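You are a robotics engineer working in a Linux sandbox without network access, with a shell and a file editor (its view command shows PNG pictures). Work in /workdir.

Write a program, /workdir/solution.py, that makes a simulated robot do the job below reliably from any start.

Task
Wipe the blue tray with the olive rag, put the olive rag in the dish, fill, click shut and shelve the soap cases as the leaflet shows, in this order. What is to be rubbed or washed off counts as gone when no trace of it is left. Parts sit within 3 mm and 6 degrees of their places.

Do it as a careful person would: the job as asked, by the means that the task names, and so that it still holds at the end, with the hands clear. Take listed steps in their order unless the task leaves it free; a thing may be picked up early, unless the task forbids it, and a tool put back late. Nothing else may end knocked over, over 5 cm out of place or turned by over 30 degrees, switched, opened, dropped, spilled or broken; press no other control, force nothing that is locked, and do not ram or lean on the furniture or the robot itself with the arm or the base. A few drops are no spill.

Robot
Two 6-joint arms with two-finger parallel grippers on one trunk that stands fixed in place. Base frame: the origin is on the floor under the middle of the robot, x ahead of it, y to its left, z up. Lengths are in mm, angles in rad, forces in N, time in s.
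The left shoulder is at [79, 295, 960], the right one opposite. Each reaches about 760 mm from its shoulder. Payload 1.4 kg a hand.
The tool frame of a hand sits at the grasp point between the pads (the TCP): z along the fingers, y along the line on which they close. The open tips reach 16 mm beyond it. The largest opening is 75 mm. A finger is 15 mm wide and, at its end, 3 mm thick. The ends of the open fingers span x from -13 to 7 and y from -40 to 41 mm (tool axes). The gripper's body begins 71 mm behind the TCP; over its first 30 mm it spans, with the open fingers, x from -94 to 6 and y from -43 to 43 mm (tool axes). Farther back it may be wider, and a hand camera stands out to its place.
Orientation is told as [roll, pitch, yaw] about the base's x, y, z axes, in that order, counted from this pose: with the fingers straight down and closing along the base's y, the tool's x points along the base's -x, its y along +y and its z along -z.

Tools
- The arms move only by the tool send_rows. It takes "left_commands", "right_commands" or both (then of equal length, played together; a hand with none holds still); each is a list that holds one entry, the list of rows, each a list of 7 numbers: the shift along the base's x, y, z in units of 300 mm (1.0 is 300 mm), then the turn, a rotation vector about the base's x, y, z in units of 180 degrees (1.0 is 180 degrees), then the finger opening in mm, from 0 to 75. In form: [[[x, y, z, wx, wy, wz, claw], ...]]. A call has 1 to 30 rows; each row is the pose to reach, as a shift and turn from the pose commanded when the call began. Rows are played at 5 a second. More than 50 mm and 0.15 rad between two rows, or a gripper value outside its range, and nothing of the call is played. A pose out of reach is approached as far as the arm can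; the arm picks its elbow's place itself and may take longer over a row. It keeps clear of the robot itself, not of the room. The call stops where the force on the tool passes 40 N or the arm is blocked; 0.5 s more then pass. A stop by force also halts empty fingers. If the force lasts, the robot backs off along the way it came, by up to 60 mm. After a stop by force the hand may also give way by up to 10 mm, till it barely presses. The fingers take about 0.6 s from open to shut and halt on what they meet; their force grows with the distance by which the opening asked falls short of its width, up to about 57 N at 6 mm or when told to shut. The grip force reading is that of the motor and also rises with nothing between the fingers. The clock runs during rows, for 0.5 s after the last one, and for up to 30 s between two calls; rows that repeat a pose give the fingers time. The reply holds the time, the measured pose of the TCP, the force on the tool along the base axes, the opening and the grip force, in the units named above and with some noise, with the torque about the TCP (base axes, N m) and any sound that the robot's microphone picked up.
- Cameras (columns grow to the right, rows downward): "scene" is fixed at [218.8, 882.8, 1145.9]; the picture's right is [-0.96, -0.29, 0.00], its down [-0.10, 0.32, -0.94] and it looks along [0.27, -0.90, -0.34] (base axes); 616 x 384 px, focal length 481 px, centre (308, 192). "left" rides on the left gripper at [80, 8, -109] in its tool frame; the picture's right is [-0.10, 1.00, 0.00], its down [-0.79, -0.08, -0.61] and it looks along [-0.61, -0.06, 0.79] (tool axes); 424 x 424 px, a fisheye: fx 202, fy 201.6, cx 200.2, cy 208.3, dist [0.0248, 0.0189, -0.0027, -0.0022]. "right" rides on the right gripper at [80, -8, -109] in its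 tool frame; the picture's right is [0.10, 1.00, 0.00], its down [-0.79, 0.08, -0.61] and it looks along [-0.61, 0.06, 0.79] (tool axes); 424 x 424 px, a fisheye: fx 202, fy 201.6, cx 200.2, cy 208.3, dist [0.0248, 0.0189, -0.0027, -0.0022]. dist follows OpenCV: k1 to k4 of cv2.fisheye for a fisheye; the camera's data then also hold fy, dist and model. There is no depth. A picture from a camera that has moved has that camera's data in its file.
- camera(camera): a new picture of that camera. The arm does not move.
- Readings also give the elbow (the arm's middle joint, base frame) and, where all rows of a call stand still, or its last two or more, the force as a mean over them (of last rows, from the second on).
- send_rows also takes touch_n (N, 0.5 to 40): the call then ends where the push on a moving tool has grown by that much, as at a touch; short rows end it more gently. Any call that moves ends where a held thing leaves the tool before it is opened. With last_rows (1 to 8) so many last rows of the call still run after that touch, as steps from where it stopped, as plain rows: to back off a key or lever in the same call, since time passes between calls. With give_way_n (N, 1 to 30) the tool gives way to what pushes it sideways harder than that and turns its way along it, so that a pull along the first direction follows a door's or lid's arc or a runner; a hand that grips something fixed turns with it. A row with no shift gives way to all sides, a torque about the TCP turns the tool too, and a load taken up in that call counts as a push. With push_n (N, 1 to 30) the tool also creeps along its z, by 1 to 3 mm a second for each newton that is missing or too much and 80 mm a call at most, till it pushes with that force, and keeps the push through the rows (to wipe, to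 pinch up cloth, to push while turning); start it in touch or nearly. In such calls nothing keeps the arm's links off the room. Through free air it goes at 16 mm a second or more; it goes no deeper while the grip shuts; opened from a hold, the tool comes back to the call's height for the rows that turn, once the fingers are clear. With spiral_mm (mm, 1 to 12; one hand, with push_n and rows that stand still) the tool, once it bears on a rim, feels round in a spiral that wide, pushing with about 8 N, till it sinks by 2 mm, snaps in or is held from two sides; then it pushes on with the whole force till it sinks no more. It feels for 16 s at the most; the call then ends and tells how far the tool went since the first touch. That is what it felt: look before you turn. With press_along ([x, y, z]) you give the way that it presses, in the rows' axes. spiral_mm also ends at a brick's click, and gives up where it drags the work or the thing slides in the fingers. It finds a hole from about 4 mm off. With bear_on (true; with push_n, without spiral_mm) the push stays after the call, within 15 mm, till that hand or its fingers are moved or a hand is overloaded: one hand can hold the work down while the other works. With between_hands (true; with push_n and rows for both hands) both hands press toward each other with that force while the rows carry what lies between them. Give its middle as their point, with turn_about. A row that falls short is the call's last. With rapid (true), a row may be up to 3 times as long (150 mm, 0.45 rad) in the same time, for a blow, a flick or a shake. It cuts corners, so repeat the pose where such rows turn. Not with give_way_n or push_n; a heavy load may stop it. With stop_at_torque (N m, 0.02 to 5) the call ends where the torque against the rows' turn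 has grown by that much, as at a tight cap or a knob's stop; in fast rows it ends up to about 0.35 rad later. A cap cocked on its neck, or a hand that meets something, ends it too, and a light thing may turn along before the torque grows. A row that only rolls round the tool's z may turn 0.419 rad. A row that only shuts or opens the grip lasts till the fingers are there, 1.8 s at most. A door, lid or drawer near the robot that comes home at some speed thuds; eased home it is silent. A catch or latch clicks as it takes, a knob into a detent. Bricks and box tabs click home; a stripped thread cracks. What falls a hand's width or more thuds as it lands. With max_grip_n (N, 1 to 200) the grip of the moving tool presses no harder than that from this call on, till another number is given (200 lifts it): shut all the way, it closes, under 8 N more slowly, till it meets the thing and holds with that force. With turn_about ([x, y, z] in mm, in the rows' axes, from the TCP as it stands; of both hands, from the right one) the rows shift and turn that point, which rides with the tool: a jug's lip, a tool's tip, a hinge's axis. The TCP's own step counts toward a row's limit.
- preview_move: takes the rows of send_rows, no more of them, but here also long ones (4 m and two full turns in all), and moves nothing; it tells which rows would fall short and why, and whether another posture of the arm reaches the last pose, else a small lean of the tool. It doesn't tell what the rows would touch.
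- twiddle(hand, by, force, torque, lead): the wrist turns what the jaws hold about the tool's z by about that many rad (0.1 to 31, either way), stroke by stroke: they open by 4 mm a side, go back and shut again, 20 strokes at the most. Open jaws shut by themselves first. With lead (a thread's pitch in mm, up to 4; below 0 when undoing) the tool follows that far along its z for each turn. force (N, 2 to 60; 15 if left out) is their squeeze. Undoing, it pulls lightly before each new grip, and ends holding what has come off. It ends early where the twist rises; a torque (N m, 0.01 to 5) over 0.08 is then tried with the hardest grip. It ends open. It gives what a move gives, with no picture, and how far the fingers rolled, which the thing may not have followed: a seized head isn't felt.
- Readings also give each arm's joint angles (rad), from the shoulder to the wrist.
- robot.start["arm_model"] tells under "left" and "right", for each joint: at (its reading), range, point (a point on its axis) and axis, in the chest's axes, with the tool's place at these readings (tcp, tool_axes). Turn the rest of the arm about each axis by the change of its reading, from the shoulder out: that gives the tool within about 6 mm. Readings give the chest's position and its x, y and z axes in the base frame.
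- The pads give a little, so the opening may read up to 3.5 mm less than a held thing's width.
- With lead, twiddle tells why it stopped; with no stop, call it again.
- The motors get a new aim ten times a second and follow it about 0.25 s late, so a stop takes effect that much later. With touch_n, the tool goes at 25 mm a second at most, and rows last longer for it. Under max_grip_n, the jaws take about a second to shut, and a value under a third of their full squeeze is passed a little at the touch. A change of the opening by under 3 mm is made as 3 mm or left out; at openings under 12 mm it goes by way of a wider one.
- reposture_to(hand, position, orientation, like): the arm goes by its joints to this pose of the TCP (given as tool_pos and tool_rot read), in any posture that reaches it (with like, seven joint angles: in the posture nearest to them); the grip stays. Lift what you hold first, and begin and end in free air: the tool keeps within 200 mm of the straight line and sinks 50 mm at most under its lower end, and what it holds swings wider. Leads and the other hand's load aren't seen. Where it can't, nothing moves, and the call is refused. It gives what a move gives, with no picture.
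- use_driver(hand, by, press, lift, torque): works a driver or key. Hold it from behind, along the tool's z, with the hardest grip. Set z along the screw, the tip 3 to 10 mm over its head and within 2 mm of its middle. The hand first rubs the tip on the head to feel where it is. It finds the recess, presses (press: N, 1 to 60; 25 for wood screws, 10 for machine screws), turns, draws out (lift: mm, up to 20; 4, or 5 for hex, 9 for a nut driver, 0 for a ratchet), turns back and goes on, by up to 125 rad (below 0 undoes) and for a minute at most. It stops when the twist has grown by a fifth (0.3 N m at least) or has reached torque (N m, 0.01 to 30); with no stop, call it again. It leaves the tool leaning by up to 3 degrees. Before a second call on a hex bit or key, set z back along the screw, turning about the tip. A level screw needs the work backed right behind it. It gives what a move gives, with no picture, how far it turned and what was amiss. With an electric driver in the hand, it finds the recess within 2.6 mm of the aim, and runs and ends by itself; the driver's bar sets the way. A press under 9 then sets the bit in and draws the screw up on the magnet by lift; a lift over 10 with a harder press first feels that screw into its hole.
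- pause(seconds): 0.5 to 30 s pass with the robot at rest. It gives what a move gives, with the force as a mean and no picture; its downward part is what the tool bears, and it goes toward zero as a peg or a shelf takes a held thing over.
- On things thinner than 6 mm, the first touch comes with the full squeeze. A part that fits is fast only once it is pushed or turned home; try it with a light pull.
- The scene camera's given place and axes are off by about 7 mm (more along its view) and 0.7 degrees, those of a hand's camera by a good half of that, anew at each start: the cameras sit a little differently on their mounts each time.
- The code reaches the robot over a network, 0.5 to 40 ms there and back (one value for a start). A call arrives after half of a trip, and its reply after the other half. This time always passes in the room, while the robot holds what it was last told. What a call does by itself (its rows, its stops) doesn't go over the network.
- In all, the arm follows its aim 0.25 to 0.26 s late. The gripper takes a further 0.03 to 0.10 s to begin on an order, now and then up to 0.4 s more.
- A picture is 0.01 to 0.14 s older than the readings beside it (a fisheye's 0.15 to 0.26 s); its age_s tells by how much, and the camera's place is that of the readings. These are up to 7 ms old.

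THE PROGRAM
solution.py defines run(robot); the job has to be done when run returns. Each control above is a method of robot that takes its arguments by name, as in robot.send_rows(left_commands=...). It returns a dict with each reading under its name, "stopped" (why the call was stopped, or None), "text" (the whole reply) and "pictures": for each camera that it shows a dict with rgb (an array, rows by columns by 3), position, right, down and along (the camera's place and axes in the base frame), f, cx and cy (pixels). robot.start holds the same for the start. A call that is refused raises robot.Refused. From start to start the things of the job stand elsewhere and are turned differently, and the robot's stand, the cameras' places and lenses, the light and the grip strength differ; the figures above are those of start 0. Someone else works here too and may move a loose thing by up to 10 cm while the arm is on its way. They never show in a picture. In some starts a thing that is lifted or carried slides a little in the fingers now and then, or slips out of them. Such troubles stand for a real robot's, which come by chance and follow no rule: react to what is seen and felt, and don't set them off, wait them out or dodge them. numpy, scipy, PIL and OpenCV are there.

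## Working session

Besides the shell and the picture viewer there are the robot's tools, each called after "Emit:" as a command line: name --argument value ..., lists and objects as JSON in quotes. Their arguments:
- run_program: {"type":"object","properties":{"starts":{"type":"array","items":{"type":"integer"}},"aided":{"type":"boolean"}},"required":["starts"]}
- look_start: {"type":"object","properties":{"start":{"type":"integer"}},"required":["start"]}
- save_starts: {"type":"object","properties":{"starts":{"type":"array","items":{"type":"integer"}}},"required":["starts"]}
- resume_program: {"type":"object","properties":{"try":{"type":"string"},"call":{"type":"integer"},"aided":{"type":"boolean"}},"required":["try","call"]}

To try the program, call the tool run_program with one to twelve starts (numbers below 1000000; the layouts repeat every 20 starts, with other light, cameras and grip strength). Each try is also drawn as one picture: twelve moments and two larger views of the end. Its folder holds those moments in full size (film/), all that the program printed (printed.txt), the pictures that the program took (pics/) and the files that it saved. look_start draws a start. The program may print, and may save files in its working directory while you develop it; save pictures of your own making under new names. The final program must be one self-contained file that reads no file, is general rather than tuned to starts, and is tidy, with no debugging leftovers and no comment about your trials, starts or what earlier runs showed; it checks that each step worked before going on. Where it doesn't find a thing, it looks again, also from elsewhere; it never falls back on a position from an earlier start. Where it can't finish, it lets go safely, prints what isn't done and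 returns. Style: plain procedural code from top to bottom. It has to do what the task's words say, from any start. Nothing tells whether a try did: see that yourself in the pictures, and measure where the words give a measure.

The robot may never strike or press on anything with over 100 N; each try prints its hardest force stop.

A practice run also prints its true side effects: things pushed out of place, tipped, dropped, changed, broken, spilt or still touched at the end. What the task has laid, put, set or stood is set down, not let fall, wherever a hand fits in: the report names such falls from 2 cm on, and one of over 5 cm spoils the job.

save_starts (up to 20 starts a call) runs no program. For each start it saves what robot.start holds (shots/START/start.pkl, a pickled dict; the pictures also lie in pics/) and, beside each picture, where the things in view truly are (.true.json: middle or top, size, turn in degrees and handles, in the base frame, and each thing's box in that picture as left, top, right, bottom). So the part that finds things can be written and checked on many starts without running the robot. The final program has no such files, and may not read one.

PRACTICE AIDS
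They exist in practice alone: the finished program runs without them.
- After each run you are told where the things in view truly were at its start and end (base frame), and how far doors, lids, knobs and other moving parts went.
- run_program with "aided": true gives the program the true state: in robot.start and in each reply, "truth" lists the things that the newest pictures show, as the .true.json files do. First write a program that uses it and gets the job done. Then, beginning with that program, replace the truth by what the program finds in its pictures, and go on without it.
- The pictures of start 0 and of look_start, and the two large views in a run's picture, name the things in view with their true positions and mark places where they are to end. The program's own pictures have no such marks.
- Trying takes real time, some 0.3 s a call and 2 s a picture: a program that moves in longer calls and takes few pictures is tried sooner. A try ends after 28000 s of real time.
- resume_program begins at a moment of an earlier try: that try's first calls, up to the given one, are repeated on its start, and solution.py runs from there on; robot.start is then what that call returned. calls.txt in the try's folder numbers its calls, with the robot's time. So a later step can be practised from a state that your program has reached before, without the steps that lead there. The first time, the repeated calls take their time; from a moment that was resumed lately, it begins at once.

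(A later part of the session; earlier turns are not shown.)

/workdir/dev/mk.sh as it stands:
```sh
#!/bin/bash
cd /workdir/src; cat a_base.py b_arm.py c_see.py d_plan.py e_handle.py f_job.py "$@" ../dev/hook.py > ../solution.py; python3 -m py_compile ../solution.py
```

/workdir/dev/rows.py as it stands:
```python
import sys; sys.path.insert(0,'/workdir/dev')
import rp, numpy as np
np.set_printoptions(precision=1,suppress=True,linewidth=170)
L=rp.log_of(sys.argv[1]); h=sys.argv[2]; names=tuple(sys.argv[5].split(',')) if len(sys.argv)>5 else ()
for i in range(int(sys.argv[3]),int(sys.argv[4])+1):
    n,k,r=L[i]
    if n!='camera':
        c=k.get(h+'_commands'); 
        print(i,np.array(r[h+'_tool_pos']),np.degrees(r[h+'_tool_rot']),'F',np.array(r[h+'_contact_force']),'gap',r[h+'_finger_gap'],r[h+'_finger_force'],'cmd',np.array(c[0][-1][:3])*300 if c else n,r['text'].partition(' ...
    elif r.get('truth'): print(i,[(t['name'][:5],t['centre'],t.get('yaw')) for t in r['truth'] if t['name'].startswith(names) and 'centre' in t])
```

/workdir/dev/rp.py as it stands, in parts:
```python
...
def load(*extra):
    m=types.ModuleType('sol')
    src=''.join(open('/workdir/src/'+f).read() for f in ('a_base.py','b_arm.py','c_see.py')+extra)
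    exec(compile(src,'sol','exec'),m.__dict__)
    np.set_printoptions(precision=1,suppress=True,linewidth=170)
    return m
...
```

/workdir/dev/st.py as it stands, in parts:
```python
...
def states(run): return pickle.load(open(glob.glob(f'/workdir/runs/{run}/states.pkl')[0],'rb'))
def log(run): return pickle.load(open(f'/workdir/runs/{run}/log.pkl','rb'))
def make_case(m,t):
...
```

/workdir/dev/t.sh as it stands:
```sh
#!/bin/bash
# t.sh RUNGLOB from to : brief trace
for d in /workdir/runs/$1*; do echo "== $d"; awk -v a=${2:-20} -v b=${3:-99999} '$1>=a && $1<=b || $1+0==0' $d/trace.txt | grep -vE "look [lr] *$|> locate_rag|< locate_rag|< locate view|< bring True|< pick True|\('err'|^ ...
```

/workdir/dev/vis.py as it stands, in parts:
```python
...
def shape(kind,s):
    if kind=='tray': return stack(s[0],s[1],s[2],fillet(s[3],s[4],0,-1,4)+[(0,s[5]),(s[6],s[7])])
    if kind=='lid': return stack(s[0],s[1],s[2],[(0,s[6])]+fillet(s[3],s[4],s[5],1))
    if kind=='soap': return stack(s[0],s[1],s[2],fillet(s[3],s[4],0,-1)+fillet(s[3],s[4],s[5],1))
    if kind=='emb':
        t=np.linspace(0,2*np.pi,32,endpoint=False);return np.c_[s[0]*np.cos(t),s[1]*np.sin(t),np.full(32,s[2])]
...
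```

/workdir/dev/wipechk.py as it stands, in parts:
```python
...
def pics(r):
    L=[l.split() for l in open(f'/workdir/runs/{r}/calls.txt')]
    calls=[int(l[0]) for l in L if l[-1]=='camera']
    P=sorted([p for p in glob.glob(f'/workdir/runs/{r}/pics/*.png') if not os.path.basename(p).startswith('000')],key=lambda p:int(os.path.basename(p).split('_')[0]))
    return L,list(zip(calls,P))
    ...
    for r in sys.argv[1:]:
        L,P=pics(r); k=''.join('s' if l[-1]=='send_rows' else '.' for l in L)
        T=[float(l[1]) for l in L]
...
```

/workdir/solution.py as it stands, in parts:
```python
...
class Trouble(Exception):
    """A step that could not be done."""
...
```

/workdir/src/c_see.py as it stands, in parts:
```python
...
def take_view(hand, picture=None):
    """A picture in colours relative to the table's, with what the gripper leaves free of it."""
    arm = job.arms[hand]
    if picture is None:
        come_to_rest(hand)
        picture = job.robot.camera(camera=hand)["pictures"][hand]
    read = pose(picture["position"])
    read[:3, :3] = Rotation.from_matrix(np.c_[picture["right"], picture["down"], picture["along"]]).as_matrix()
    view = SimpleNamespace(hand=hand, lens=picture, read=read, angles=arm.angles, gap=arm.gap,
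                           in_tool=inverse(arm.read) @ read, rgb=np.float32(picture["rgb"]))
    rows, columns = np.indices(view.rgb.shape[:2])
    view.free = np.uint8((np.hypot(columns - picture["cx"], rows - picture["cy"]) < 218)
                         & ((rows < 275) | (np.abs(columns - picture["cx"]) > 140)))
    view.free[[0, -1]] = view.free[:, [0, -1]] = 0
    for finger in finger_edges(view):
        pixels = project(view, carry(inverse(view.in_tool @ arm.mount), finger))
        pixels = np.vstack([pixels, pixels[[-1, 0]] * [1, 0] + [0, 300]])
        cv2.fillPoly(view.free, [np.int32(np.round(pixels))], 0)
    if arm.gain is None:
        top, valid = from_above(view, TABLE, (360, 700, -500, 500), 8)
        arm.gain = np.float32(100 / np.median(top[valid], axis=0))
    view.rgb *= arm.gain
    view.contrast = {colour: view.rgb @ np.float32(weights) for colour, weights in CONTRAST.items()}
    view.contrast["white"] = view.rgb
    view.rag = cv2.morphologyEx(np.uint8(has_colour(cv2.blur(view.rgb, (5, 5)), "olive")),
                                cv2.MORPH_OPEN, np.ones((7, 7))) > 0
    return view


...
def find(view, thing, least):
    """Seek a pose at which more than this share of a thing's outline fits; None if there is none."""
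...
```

View /workdir/view/a.png

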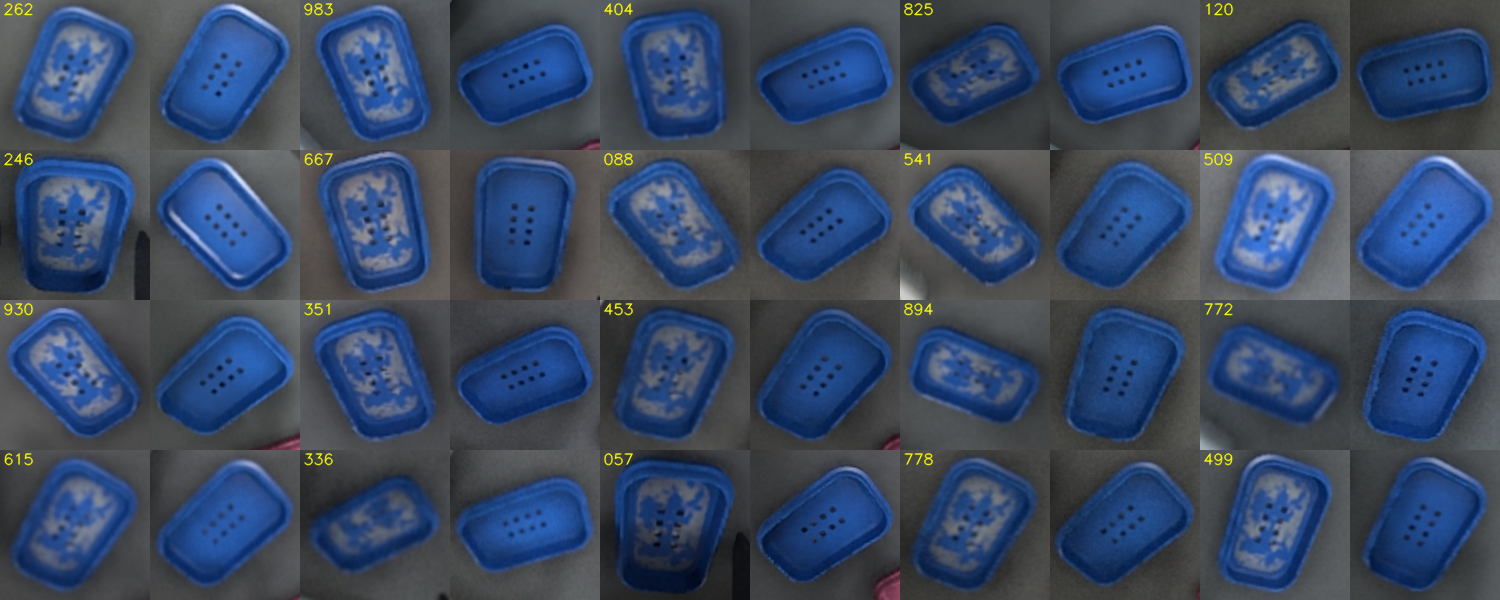

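View /workdir/view/s.png

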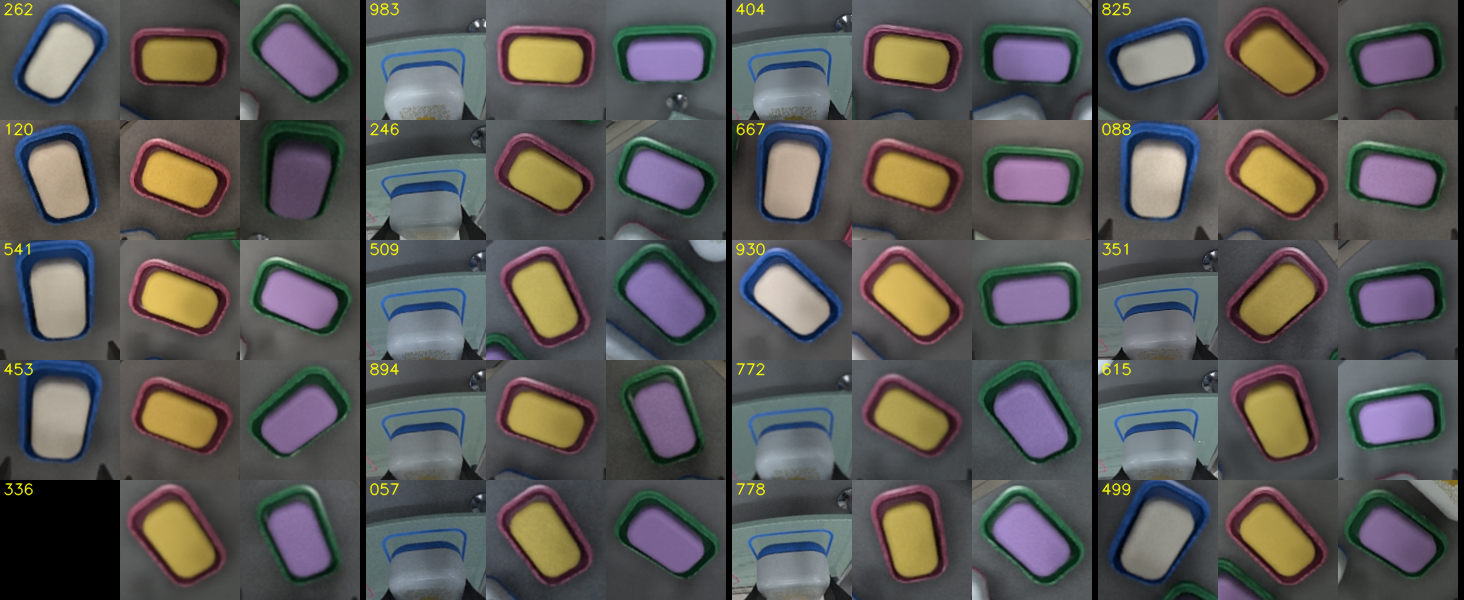

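```bash
cd /workdir/dev; sed -n 82,140p ../runs/030_start391404/calls.txt | sed 's/send_rows/s/; s/ s / /' | tr '\n' ';'; python3 - <<'E'
from wipechk import *
import json
ims=[]
for r in sorted(os.path.basename(d) for d in glob.glob('/workdir/runs/03[01]_*')):
    if r[-3:] not in '983 404 246 509 351 894 772 615 336 057 778'.split(): continue
    L,P=pics(r); best=np.zeros((120,120,3),np.uint8)
    for c,p in P:
        if c>.62*len(L): break
        im=cv2.imread(p); h=cv2.cvtColor(cv2.blur(im,(2,2)),cv2.COLOR_BGR2HSV)
        m=np.uint8((h[...,0]>=98)&(h[...,0]<=122)&(h[...,1]>80)&(h[...,2]>10))
        s=cv2.morphologyEx(np.uint8((h[...,1]<70)&(h[...,2]>110)),cv2.MORPH_OPEN,np.ones((7,7)))
        n,lab,st,cen=cv2.connectedComponentsWithStats(s)
        for i in range(1,n):
            if not(1000<st[i,4]<5000 and abs(cen[i][0]-200)<50 and 80<cen[i][1]<175): continue
            o=np.uint8(lab==i); ring=cv2.dilate(o,np.ones((13,13)))>cv2.dilate(o,np.ones((5,5)))
            if m[ring].mean()>.5:
                z=int(max(st[i,2:4])*.8); best=cv2.resize(cv2.getRectSubPix(im,(2*z,2*z),tuple(map(float,cen[i]))),(120,120),interpolation=cv2.INTER_CUBIC)
    cv2.putText(best,r[-3:],(3,14),0,.5,(0,255,255),1,cv2.LINE_AA); ims.append(best)
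top=np.hstack(ims)
def strip(r,P):
    ims=[]
    for c,p in P:
        im=cv2.resize(cv2.imread(p)[10:310,40:360],(166,156),interpolation=cv2.INTER_AREA); cv2.putText(im,f'{r[-3:]}:{c}',(3,12),0,.42,(0,255,255),1,cv2.LINE_AA); ims.append(im)
    return np.hstack(ims)
rows=[]
for r,n in (('030_start826509',331),('030_start917930',230),('031_start204894',319),('030_start73541',170),('030_start150262',93),('031_start668778',89)):
    L,P=pics(r); i=max(k for k,(c,p) in enumerate(P) if c<n); rows.append(strip(r,P[i:i+3]))
L,P=pics('030_start391404'); Q=[x for x in P if x[0]>84][:9]
for c,p in Q: print(c,os.path.basename(p),json.load(open(p[:-3]+'json'))['position'])
out=[top,np.hstack(rows[:3]),np.hstack(rows[3:]),strip('404',Q)]
W=max(o.shape[1] for o in out)
cv2.imwrite('/workdir/view/s.png',np.vstack([np.pad(o,((0,4),(0,W-o.shape[1]),(0,0))) for o in out]))
E
```

```text
82 115.1 pause;83 115.1 camera;84 117.1 s;85 118.2 pause;86 118.2 camera;87 119.6 s;88 123.5 s;89 126.1 s;90 127.1 pause;91 128.1 pause;92 128.1 camera;93 130.3 s;94 131.3 pause;95 132.3 pause;96 133.3 pause;97 134.3 pause;98 134.3 camera;99 135.6 s;100 136.3 reposture_to;101 137.6 s;102 138.6 pause;103 140.8 s;104 141.9 s;105 143.2 s;106 144.3 s;107 145.3 reposture_to;108 146.2 s;109 147.1 reposture_to;110 148.0 s;111 148.9 reposture_to;112 149.9 pause;113 150.9 pause;114 150.9 camera;115 152.2 s;116 152.9 reposture_to;117 156.2 s;118 157.0 reposture_to;119 160.4 s;120 161.4 pause;121 161.4 camera;122 163.0 s;123 164.0 pause;124 164.0 camera;125 165.7 s;126 166.7 pause;127 166.7 camera;128 167.7 s;129 168.6 s;130 169.6 s;131 170.5 s;132 172.8 s;133 174.1 s;134 175.1 pause;135 175.1 camera;136 176.0 s;137 176.8 reposture_to;138 179.3 s;139 180.8 s;140 185.0 s;86 105_right.png [346.1, 2.4, 907.0]
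92 112_left.png [463.1, 332.9, 965.0]
98 119_left.png [496.5, 409.9, 901.8]
114 137_left.png [480.4, 407.9, 860.4]
121 145_right.png [542.1, -360.0, 867.8]
124 148_right.png [538.7, -359.9, 836.1]
127 152_right.png [537.1, -359.7, 809.8]
135 161_right.png [535.2, -358.5, 827.7]
143 170_right.png [324.2, 88.4, 856.0]
```

View /workdir/view/s.png

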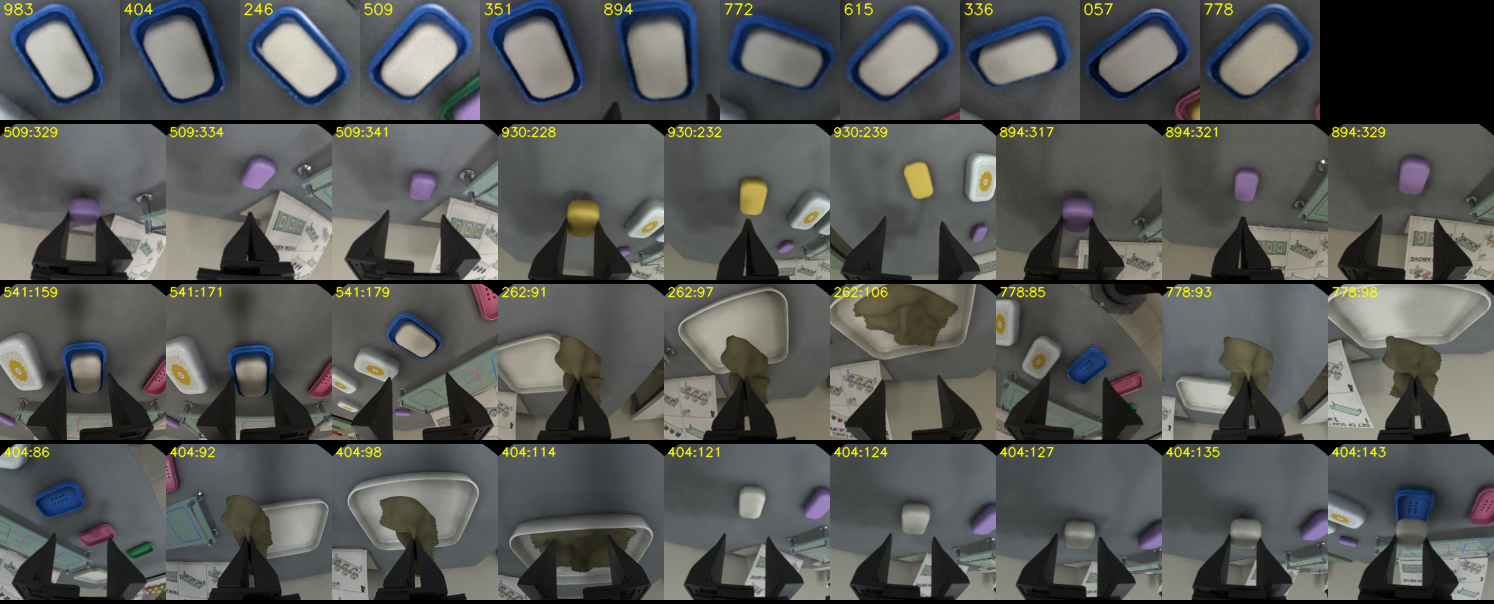

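```bash
cd /workdir; cp solution.py solution_clean_v2.py; cat > /tmp/early.py <<'E'

_fill0 = fill
def fill(colour, tolerance=1.7):
    if colour == "pink": raise Trouble("dev stop")
    return _fill0(colour, tolerance)
E
dev/mk.sh /tmp/early.py
```

```text
(no output)
```

Emit:
run_program --starts '[391404,73541]' --aided true

```text
start 391404: the program ran to its end; ended at 200 s after 145 calls; force stops 0; side effects: none; picture: runs/032_start391404/film.png
truly, at the start (base frame, mm): olive rag middle [398.0, 425.0, 745.0], its own corners [[455.0, 508.0, 742.0], [463.0, 360.0, 745.0], [431.0, 351.0, 741.0], [443.0, 496.0, 756.0]], 54% lying open; blue tray middle [459.0, 44.0, 748.0], turned -107.0 degrees; dish top [638.0, 438.0, 744.0], turned -78.0 degrees; white guest soap middle [647.0, -280.0, 750.0], turned -53.0 degrees; pink tray middle [462.0, 163.0, 748.0], turned -93.0 degrees; yellow guest soap middle [475.0, -342.0, 750.0], turned -103.0 degrees; green tray middle [387.0, 310.0, 748.0], turned -78.0 degrees; purple guest soap middle [558.0, -207.0, 750.0], turned -51.0 degrees; patterned lid middle [424.0, -86.0, 752.0], turned -62.0 degrees; patterned lid middle [427.0, -182.0, 752.0], turned -82.0 degrees; patterned lid middle [430.0, -266.0, 752.0], turned -93.0 degrees; enamel dish middle [638.0, 438.0, 754.0], turned -78.0 degrees
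truly, at the end (base frame, mm): olive rag middle [638.0, 432.0, 751.0], its own corners [[698.0, 510.0, 749.0], [706.0, 380.0, 749.0], [672.0, 365.0, 745.0], [683.0, 498.0, 755.0]], 50% lying open; blue tray middle [457.0, 42.0, 748.0], turned -105.0 degrees; dish top [638.0, 438.0, 744.0], turned -78.0 degrees; white guest soap middle [457.0, 40.0, 753.0], turned -104.0 degrees; pink tray middle [462.0, 163.0, 748.0], turned -93.0 degrees; yellow guest soap middle [475.0, -342.0, 750.0], turned -103.0 degrees; green tray middle [387.0, 310.0, 748.0], turned -78.0 degrees; purple guest soap middle [558.0, -207.0, 750.0], turned -51.0 degrees; patterned lid middle [424.0, -86.0, 752.0], turned -62.0 degrees; patterned lid middle [427.0, -182.0, 752.0], turned -82.0 degrees; patterned lid middle [430.0, -266.0, 752.0], turned -93.0 degrees; enamel dish middle [638.0, 438.0, 754.0], turned -78.0 degrees
Stopped: dev stop. Not done: fill the pink case; fill the green case; click the blue case shut; click the pink case shut; click the green case shut; shelve the blue case; shelve the pink case; shelve the green case; check the result.

start 73541: the program ran to its end; ended at 216 s after 160 calls; force stops 0; side effects: none; picture: runs/032_start73541/film.png
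truly, at the start (base frame, mm): olive rag middle [423.0, 409.0, 745.0], its own corners [[487.0, 488.0, 742.0], [485.0, 340.0, 745.0], [452.0, 333.0, 741.0], [473.0, 476.0, 756.0]], 54% lying open; blue tray middle [454.0, 15.0, 748.0], turned -78.0 degrees; dish top [633.0, 404.0, 744.0], turned -101.0 degrees; white guest soap middle [558.0, -254.0, 750.0], turned -71.0 degrees; pink tray middle [460.0, 157.0, 748.0], turned -95.0 degrees; yellow guest soap middle [634.0, -328.0, 750.0], turned -116.0 degrees; green tray middle [399.0, 266.0, 748.0], turned -93.0 degrees; purple guest soap middle [678.0, -238.0, 750.0], turned -55.0 degrees; patterned lid middle [452.0, -78.0, 752.0], turned -79.0 degrees; patterned lid middle [411.0, -198.0, 752.0], turned -100.0 degrees; patterned lid middle [483.0, -358.0, 752.0], turned -99.0 degrees
truly, at the end (base frame, mm): olive rag middle [634.0, 397.0, 753.0], its own corners [[710.0, 457.0, 746.0], [688.0, 332.0, 749.0], [656.0, 328.0, 747.0], [693.0, 447.0, 755.0]], 48% lying open; blue tray middle [461.0, 21.0, 748.0], turned -81.0 degrees; dish top [633.0, 404.0, 744.0], turned -101.0 degrees; white guest soap middle [462.0, 21.0, 753.0], turned -82.0 degrees; pink tray middle [460.0, 157.0, 748.0], turned -95.0 degrees; yellow guest soap middle [634.0, -328.0, 750.0], turned -116.0 degrees; green tray middle [399.0, 266.0, 748.0], turned -93.0 degrees; purple guest soap middle [678.0, -238.0, 750.0], turned -55.0 degrees; patterned lid middle [452.0, -79.0, 752.0], turned -78.0 degrees; patterned lid middle [411.0, -198.0, 752.0], turned -100.0 degrees; patterned lid middle [483.0, -358.0, 752.0], turned -99.0 degrees; enamel dish middle [633.0, 404.0, 754.0], turned -101.0 degrees
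Stopped: dev stop. Not done: fill the pink case; fill the green case; click the blue case shut; click the pink case shut; click the green case shut; shelve the blue case; shelve the pink case; shelve the green case; check the result.
```

```bash
cd /workdir; cp solution_clean_v2.py solution.py; grep -h REPLY runs/032_start391404/trace.txt | cut -c1-330 | head -12; cd dev; python3 rows.py 032_start391404 left 86 120 2>&1 | cut -c1-130 | grep -v '\[\]'; cd ..; dev/t.sh 032_start73541 140 200 | cut -c1-140 | head -24
```

```text
87 [620.1 426.1 853.9] [ -0.4 -26.4  12.4] F [ 2.2  1.1 -0.1] gap 4.6 33.1 cmd [ 64.2 102.9  -4. ] 
88 [620.1 426.1 853.9] [ -0.4 -26.4  12.4] F [ 3.   0.9 -0.3] gap 4.6 33.4 cmd pause 
89 [620.1 426.1 853.9] [ -0.4 -26.4  12.4] F [2.8 0.7 0.1] gap 4.6 33.2 cmd pause 
91 [618.2 424.6 858.6] [ -0.4 -25.9  12.1] F [-5.  -1.4 -1.8] gap 4.6 33.1 cmd [-1.1 -4.6  2.6] 
92 [624.5 430.9 861.9] [ -0.8 -27.1  12.8] F [-3.2 -1.1 -0.9] gap 4.6 33.4 cmd [ 3.9  8.2 -4.8] 
93 [624.5 430.9 861.9] [ -0.8 -27.1  12.8] F [-4.1 -0.4 -0.1] gap 4.6 33.0 cmd pause 
94 [619.9 432.7 766.2] [ -0.6 -27.1  13. ] F [-0.3  0.4 -0.4] gap 4.6 33.4 cmd [  -6.8   -0.4 -100.1] 
95 [620.1 431.8 765. ] [ -0.6 -27.2  12.7] F [-1.9  0.1  0.2] gap 4.6 33.2 cmd [ 3.  -1.   8.8] 
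96 [620.1 431.8 765.1] [ -0.7 -27.2  12.8] F [ 1.4  0.5 -0.8] gap 50.3 0.1 cmd [0. 0. 0.] 
97 [616.3 432.5 837. ] [ -0.9 -26.8  13.2] F [ 0.  -0.5 -0.5] gap 50.3 0.1 cmd [-0.1  2.2 84.2] 
98 [643.6 439.6 853.5] [ -0.4 -36.2  13. ] F [ 6.   1.7 -0.9] gap 75.0 0.0 cmd [26.5  4.7 14. ] 
99 [644.  439.6 853.7] [ -0.4 -36.2  13. ] F [3.3 1.2 0.2] gap 75.0 0.0 cmd pause 
101 [643.5 439.8 858.3] [ -0.5 -36.   13. ] F [-0.6 -0.4 -0.5] gap 75.0 0.0 cmd [-1.4  0.2  3. ] 
102 [299.9 392.6 951.3] [-2.7  4.3 -0.6] F [ 1.4  0.3 -0.5] gap 75.0 0.1 cmd [-347.8  -46.3   85.1] 
103 [300.  392.6 951.3] [-2.7  4.3 -0.6] F [ 1.9  0.3 -0.9] gap 75.0 0.2 cmd send_rows 
104 [300.  392.6 951.3] [-2.7  4.3 -0.6] F [2.  0.9 0.9] gap 75.0 0.0 cmd pause 
106 [299.9 392.6 951.3] [-2.7  4.3 -0.6] F [2.  1.5 0.7] gap 75.0 0.0 cmd send_rows 
107 [299.9 392.6 951.3] [-2.7  4.3 -0.6] F [ 1.7 -0.2 -0.4] gap 75.0 0.0 cmd pause 
109 [300.  392.6 951.3] [-2.7  4.3 -0.6] F [ 0.7  1.1 -0.4] gap 75.0 0.1 cmd send_rows 
110 [299.9 392.6 951.3] [-2.7  4.3 -0.6] F [1.5 0.5 0.3] gap 75.0 0.1 cmd pause 
112 [300.  392.6 951.3] [-2.7  4.3 -0.6] F [ 2.1 -0.6  0.6] gap 75.0 0.1 cmd send_rows 
113 [300.  392.6 951.3] [-2.7  4.3 -0.6] F [1.9 0.1 1.2] gap 75.0 0.1 cmd send_rows 
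114 [299.9 392.6 951.3] [-2.7  4.3 -0.6] F [2.2 0.5 1.2] gap 75.0 0.0 cmd send_rows 
115 [299.9 392.6 951.3] [-2.7  4.3 -0.6] F [0.9 1.  0.4] gap 75.0 0.1 cmd send_rows 
116 [299.9 392.6 951.3] [-2.7  4.3 -0.6] F [2.3 0.5 0.8] gap 75.0 0.1 cmd pause 
118 [299.9 392.6 951.3] [-2.7  4.3 -0.6] F [2.5 0.9 0.7] gap 75.0 0.0 cmd send_rows 
119 [299.9 392.6 951.3] [-2.7  4.3 -0.6] F [1.6 0.5 0.6] gap 75.0 0.1 cmd send_rows 
120 [299.9 392.6 951.3] [-2.7  4.3 -0.6] F [1.6 0.4 0.7] gap 75.0 0.0 cmd send_rows 
== /workdir/runs/032_start73541
 146 vs goal [-1.2 -0.5 7.8 0. -1.4 -0.2] gap 37.5
 146 > let_go white soap
 152 lies at [461.3 20. 742.6 -0. -0. 8.3]
 152 > soap_offset blue tray
 152 > locate blue tray
 153 REPLY send_rows None ['right hand out of reach, approached as far as the arm can: row 3 (row 3: joint 4 at its end (1 is at the shoulde
 158 < soap_offset 0.90
 158 TRUE soap in tray [ 1. -0.2] 753.0 -1.0 seen [ 0.9 -0.1]
 158 > fill pink
 158 > clear_hands
 160 cpu 19.871452675
 160 shelf [600.8 43.2 740. -0. -0. 3.1] 
```

```bash
cd /workdir; cat > solution.py <<'E'
def run(robot):
    print(robot.start.get("stopped"))
    print("\n".join(l[:400] for l in robot.start["text"].split("\n") if not l.startswith(("right_", "chest", "right joints"))))
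E
```

```text
(no output)
```

Emit:
resume_program --try "030_start391404" --call 99

```text
start 391404: the program ran to its end; ended at 136 s after 0 calls; force stops 0; side effects: olive rag is still touched; picture: runs/033_start391404/film.png
truly, at the start (base frame, mm): olive rag middle [398.0, 425.0, 745.0], its own corners [[455.0, 508.0, 742.0], [463.0, 360.0, 745.0], [431.0, 351.0, 741.0], [443.0, 496.0, 756.0]], 54% lying open; blue tray middle [459.0, 44.0, 748.0], turned -107.0 degrees; dish top [638.0, 438.0, 744.0], turned -78.0 degrees; white guest soap middle [647.0, -280.0, 750.0], turned -53.0 degrees; pink tray middle [462.0, 163.0, 748.0], turned -93.0 degrees; yellow guest soap middle [475.0, -342.0, 750.0], turned -103.0 degrees; green tray middle [387.0, 310.0, 748.0], turned -78.0 degrees; purple guest soap middle [558.0, -207.0, 750.0], turned -51.0 degrees; patterned lid middle [424.0, -86.0, 752.0], turned -62.0 degrees; patterned lid middle [427.0, -182.0, 752.0], turned -82.0 degrees; patterned lid middle [430.0, -266.0, 752.0], turned -93.0 degrees; enamel dish middle [638.0, 438.0, 754.0], turned -78.0 degrees
truly, at the end (base frame, mm): olive rag middle [632.0, 436.0, 821.0], its own corners [[706.0, 472.0, 844.0], [696.0, 436.0, 811.0], [666.0, 420.0, 799.0], [671.0, 484.0, 858.0]], 22% lying open; blue tray middle [459.0, 39.0, 748.0], turned -109.0 degrees; dish top [638.0, 438.0, 744.0], turned -78.0 degrees; white guest soap middle [647.0, -280.0, 750.0], turned -53.0 degrees; pink tray middle [462.0, 163.0, 748.0], turned -93.0 degrees; yellow guest soap middle [475.0, -342.0, 750.0], turned -103.0 degrees; green tray middle [387.0, 310.0, 748.0], turned -78.0 degrees; purple guest soap middle [558.0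, -207.0, 750.0], turned -51.0 degrees; patterned lid middle [424.0, -86.0, 752.0], turned -62.0 degrees; patterned lid middle [427.0, -182.0, 752.0], turned -82.0 degrees; patterned lid middle [430.0, -266.0, 752.0], turned -93.0 degrees; enamel dish middle [638.0, 438.0, 754.0], turned -78.0 degrees; leaflet middle [874.0, 101.0, 873.0], turned -90.0 degrees
None
time_s: 135.6
left_tool_pos: [601.9, 424.4, 853.7]
left_tool_rot: [-0.009, -0.337, 0.215]
left_contact_force: [-0.3, 0.6, -0.7]
left_torque: [-0.01, 0.0, -0.07]
left_finger_gap: 4.4
left_finger_force: 32.9
left_joint angles: [-0.229, 1.328, 0.0, 0.197, 1.279, 1.557, -0.012]
left_elbow: [329.1, 363.1, 1024.0]
left hand out of reach, approached as far as the arm can: row 3 (row 3: the arm can't take that pose from this posture; short by 8.0 mm and 0.0 rad)
left joints allow a turn about the tool's z of: [2.094, -2.094]
```

Emit:
resume_program --try "030_start391404" --call 108

```text
start 391404: the program ran to its end; ended at 146 s after 0 calls; force stops 0; side effects: none; picture: runs/034_start391404/film.png
truly, at the start (base frame, mm): olive rag middle [398.0, 425.0, 745.0], its own corners [[455.0, 508.0, 742.0], [463.0, 360.0, 745.0], [431.0, 351.0, 741.0], [443.0, 496.0, 756.0]], 54% lying open; blue tray middle [459.0, 44.0, 748.0], turned -107.0 degrees; dish top [638.0, 438.0, 744.0], turned -78.0 degrees; white guest soap middle [647.0, -280.0, 750.0], turned -53.0 degrees; pink tray middle [462.0, 163.0, 748.0], turned -93.0 degrees; yellow guest soap middle [475.0, -342.0, 750.0], turned -103.0 degrees; green tray middle [387.0, 310.0, 748.0], turned -78.0 degrees; purple guest soap middle [558.0, -207.0, 750.0], turned -51.0 degrees; patterned lid middle [424.0, -86.0,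 752.0], turned -62.0 degrees; patterned lid middle [427.0, -182.0, 752.0], turned -82.0 degrees; patterned lid middle [430.0, -266.0, 752.0], turned -93.0 degrees; enamel dish middle [638.0, 438.0, 754.0], turned -78.0 degrees
truly, at the end (base frame, mm): olive rag middle [622.0, 433.0, 750.0], its own corners [[683.0, 512.0, 746.0], [688.0, 373.0, 749.0], [651.0, 362.0, 745.0], [673.0, 497.0, 756.0]], 52% lying open; blue tray middle [459.0, 39.0, 748.0], turned -109.0 degrees; dish top [638.0, 438.0, 744.0], turned -78.0 degrees; white guest soap middle [647.0, -280.0, 750.0], turned -53.0 degrees; pink tray middle [462.0, 163.0, 748.0], turned -93.0 degrees; yellow guest soap middle [475.0, -342.0, 750.0], turned -103.0 degrees; green tray middle [387.0, 310.0, 748.0], turned -78.0 degrees; patterned lid middle [424.0, -86.0, 752.0], turned -62.0 degrees; patterned lid middle [427.0, -182.0, 752.0], turned -82.0 degrees; patterned lid middle [430.0, -266.0, 752.0], turned -93.0 degrees; enamel dish middle [638.0, 438.0, 754.0], turned -78.0 degrees; leaflet middle [874.0, 101.0, 873.0], turned -90.0 degrees
None
time_s: 146.2
left_tool_pos: [594.4, 425.6, 787.5]
left_tool_rot: [-0.015, -0.255, 0.228]
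left_contact_force: [-0.3, 0.6, -0.8]
left_torque: [-0.01, -0.02, -0.02]
left_finger_gap: 50.3
left_finger_force: 0.1
left_joint angles: [-0.236, 1.449, 0.0, 0.209, 1.23, 1.553, -0.007]
left_elbow: [334.1, 366.1, 992.0]
left hand out of reach, approached as far as the arm can: row 2 (row 2: the arm can't take that pose from this posture; short by 12.0 mm and 0.0 rad)
left joints allow a turn about the tool's z of: [0.349, -0.349]
```

```bash
cd /workdir; cp solution_clean_v2.py solution.py; for f in runs/030_start391404/pics/{112,119,137}_left.json; do python3 -c "import json,sys; d=json.load(open('$f')); print(d['position'],d['along'])"; done
```

```text
[463.1, 332.9, 965.0] [0.6981, -0.0326, -0.7153]
[496.5, 409.9, 901.8] [0.8326, 0.1207, -0.5406]
[480.4, 407.9, 860.4] [0.7412, 0.0996, -0.6638]
```

```bash
cd /workdir/dev; cat st.py | head -30; cat > elb.py <<'E'
from st import *
import glob,os,pickle
for d in sorted(glob.glob('/workdir/runs/02[67]_*')+glob.glob('/workdir/runs/032_*')) if len(sys.argv)<2 else [ '/workdir/runs/'+a for a in sys.argv[1:]]:
    L=pickle.load(open(d+'/log.pkl','rb')); S=states(os.path.basename(d)); arms=pickle.loads(S[-1][6])[0]
    o=[]
    for h in ('left','right'):
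        e=np.array([r[h+'_joint angles'][3] for _,_,r in L if h+'_joint angles' in r])
        o.append('%s min %.2f n<.45 %3d seat %s'%(h[0],e.min(),(e<.45).sum(),np.round(arms[h]['error'][12:15]).astype(int)))
    n=[l[l.find('(row'):][:48] for _,_,r in L for l in r.get('text','').split('\n') if 'out of reach' in l]
    print(os.path.basename(d)[9:],' | '.join(o),len(n),n[:1])
print(np.round(arms['left']['limits'],2))
E
python3 elb.py | cut -c1-170
```

```text
"""restore a logged view with the filter state before it"""
import sys,pickle,glob; sys.path.insert(0,'/workdir/dev')
import rp, numpy as np
from types import SimpleNamespace
def states(run): return pickle.load(open(glob.glob(f'/workdir/runs/{run}/states.pkl')[0],'rb'))
def log(run): return pickle.load(open(f'/workdir/runs/{run}/log.pkl','rb'))
def make_case(m,t):
    if hasattr(m,'becomes_case'): return m.becomes_case(t)
    up=[0,0,m.LID_SEAT]; t.kind,t.hull='case',np.vstack([m.TRAY,m.LID+up]); t.parts=[m.part(m.EMBLEM+up,'yellow',noise=.5),m.part(m.LID+up,'white'),*t.parts]
def restore(m,L,s,post=False):
    n,h,cam,tool,things,shares,pre=s
    arms,ths,cov,wiped=pickle.loads(pre)
    m.job.things={}; m.set_up_things()
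    m.job.arms={k:SimpleNamespace(**v) for k,v in arms.items()}
    for k in list(m.job.things):
        if k not in ths: del m.job.things[k]; continue
        if ths[k]['kind']=='case': make_case(m,m.job.things[k])
        vars(m.job.things[k]).update(ths[k])
    c=np.float64(cov); m.job.cov=c+np.diag(np.diag(c))*1e-6; m.job.wiped=wiped
    return m.take_view(h,L[n][2]['pictures'][h])
def truth(m,L,n,t):
    tn={'soap':t.name.replace(' soap',' guest soap'),'lid':'patterned lid','dish':'enamel dish'}.get(t.kind,t.name)
    q=[x for x in L[n][2].get('truth',[]) if x['name']==tn and 'centre' in x]
    return min(q,key=lambda x:np.linalg.norm(m.where(t)[:2,3]-x['centre'][:2])) if q else None
100 l min 0.56 n<.45   0 seat [-4 -2 -1] | r min 0.46 n<.45   0 seat [ 2  1 -5] 0 []
101 l min 0.56 n<.45   0 seat [ 4 -4 -3] | r min 0.37 n<.45   2 seat [-5  1  0] 0 []
102 l min 0.30 n<.45   7 seat [-3  0 -1] | r min 0.64 n<.45   0 seat [ 1  1 -2] 0 []
103 l min 0.39 n<.45   1 seat [10  1 -5] | r min 0.53 n<.45   0 seat [-3 -2 -1] 0 []
104 l min 0.35 n<.45   3 seat [-3  1 -2] | r min 0.61 n<.45   0 seat [ 7  6 -3] 0 []
105 l min 0.46 n<.45   0 seat [ 3  4 -3] | r min 0.27 n<.45   4 seat [ 1 -1 -8] 0 []
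106 l min 0.74 n<.45   0 seat [ 4 -3 -2] | r min 0.30 n<.45   4 seat [-5 -3 -3] 0 []
107 l min 0.44 n<.45   1 seat [ 0 -2 -3] | r min 0.27 n<.45  15 seat [-9 -4 -5] 0 []
108 l min 0.55 n<.45   0 seat [ 2  2 -3] | r min 0.41 n<.45   2 seat [ 2 -1 -2] 0 []
109 l min 0.64 n<.45   0 seat [-3 -1 -1] | r min 0.50 n<.45   0 seat [ 2  2 -2] 0 []
105 l min 0.46 n<.45   0 seat [ 8  7 -5] | r min 0.64 n<.45   0 seat [11  0 -5] 0 []
107 l min 0.59 n<.45   0 seat [12 -5 -5] | r min 0.79 n<.45   0 seat [16  2 -8] 0 []
110 l min 0.56 n<.45   0 seat [ 1  0 -2] | r min 0.68 n<.45   0 seat [12  5 -5] 0 []
111 l min 0.60 n<.45   0 seat [10 -1 -5] | r min 0.30 n<.45   1 seat [-4  0 -3] 0 []
112 l min 0.62 n<.45   0 seat [ 2 -1 -1] | r min 0.61 n<.45   0 seat [ 1  0 -4] 0 []
113 l min 0.64 n<.45   0 seat [11  1 -4] | r min 0.30 n<.45   4 seat [-9  2 -2] 0 []
391404 l min 0.30 n<.45   3 seat [-13   1   0] | r min 0.95 n<.45   0 seat [ 9  2 -2] 0 []
73541 l min 0.58 n<.45   0 seat [ 3 -3 -4] | r min 0.26 n<.45   5 seat [-11   1   4] 1 ['(row 3: joint 4 at its end (1 is at the shoulder']
[[-2.58 -1.54  0.03 -1.54  0.03 -2.06]
 [ 3.02  2.06  3.05  1.54  3.11  2.06]]
```

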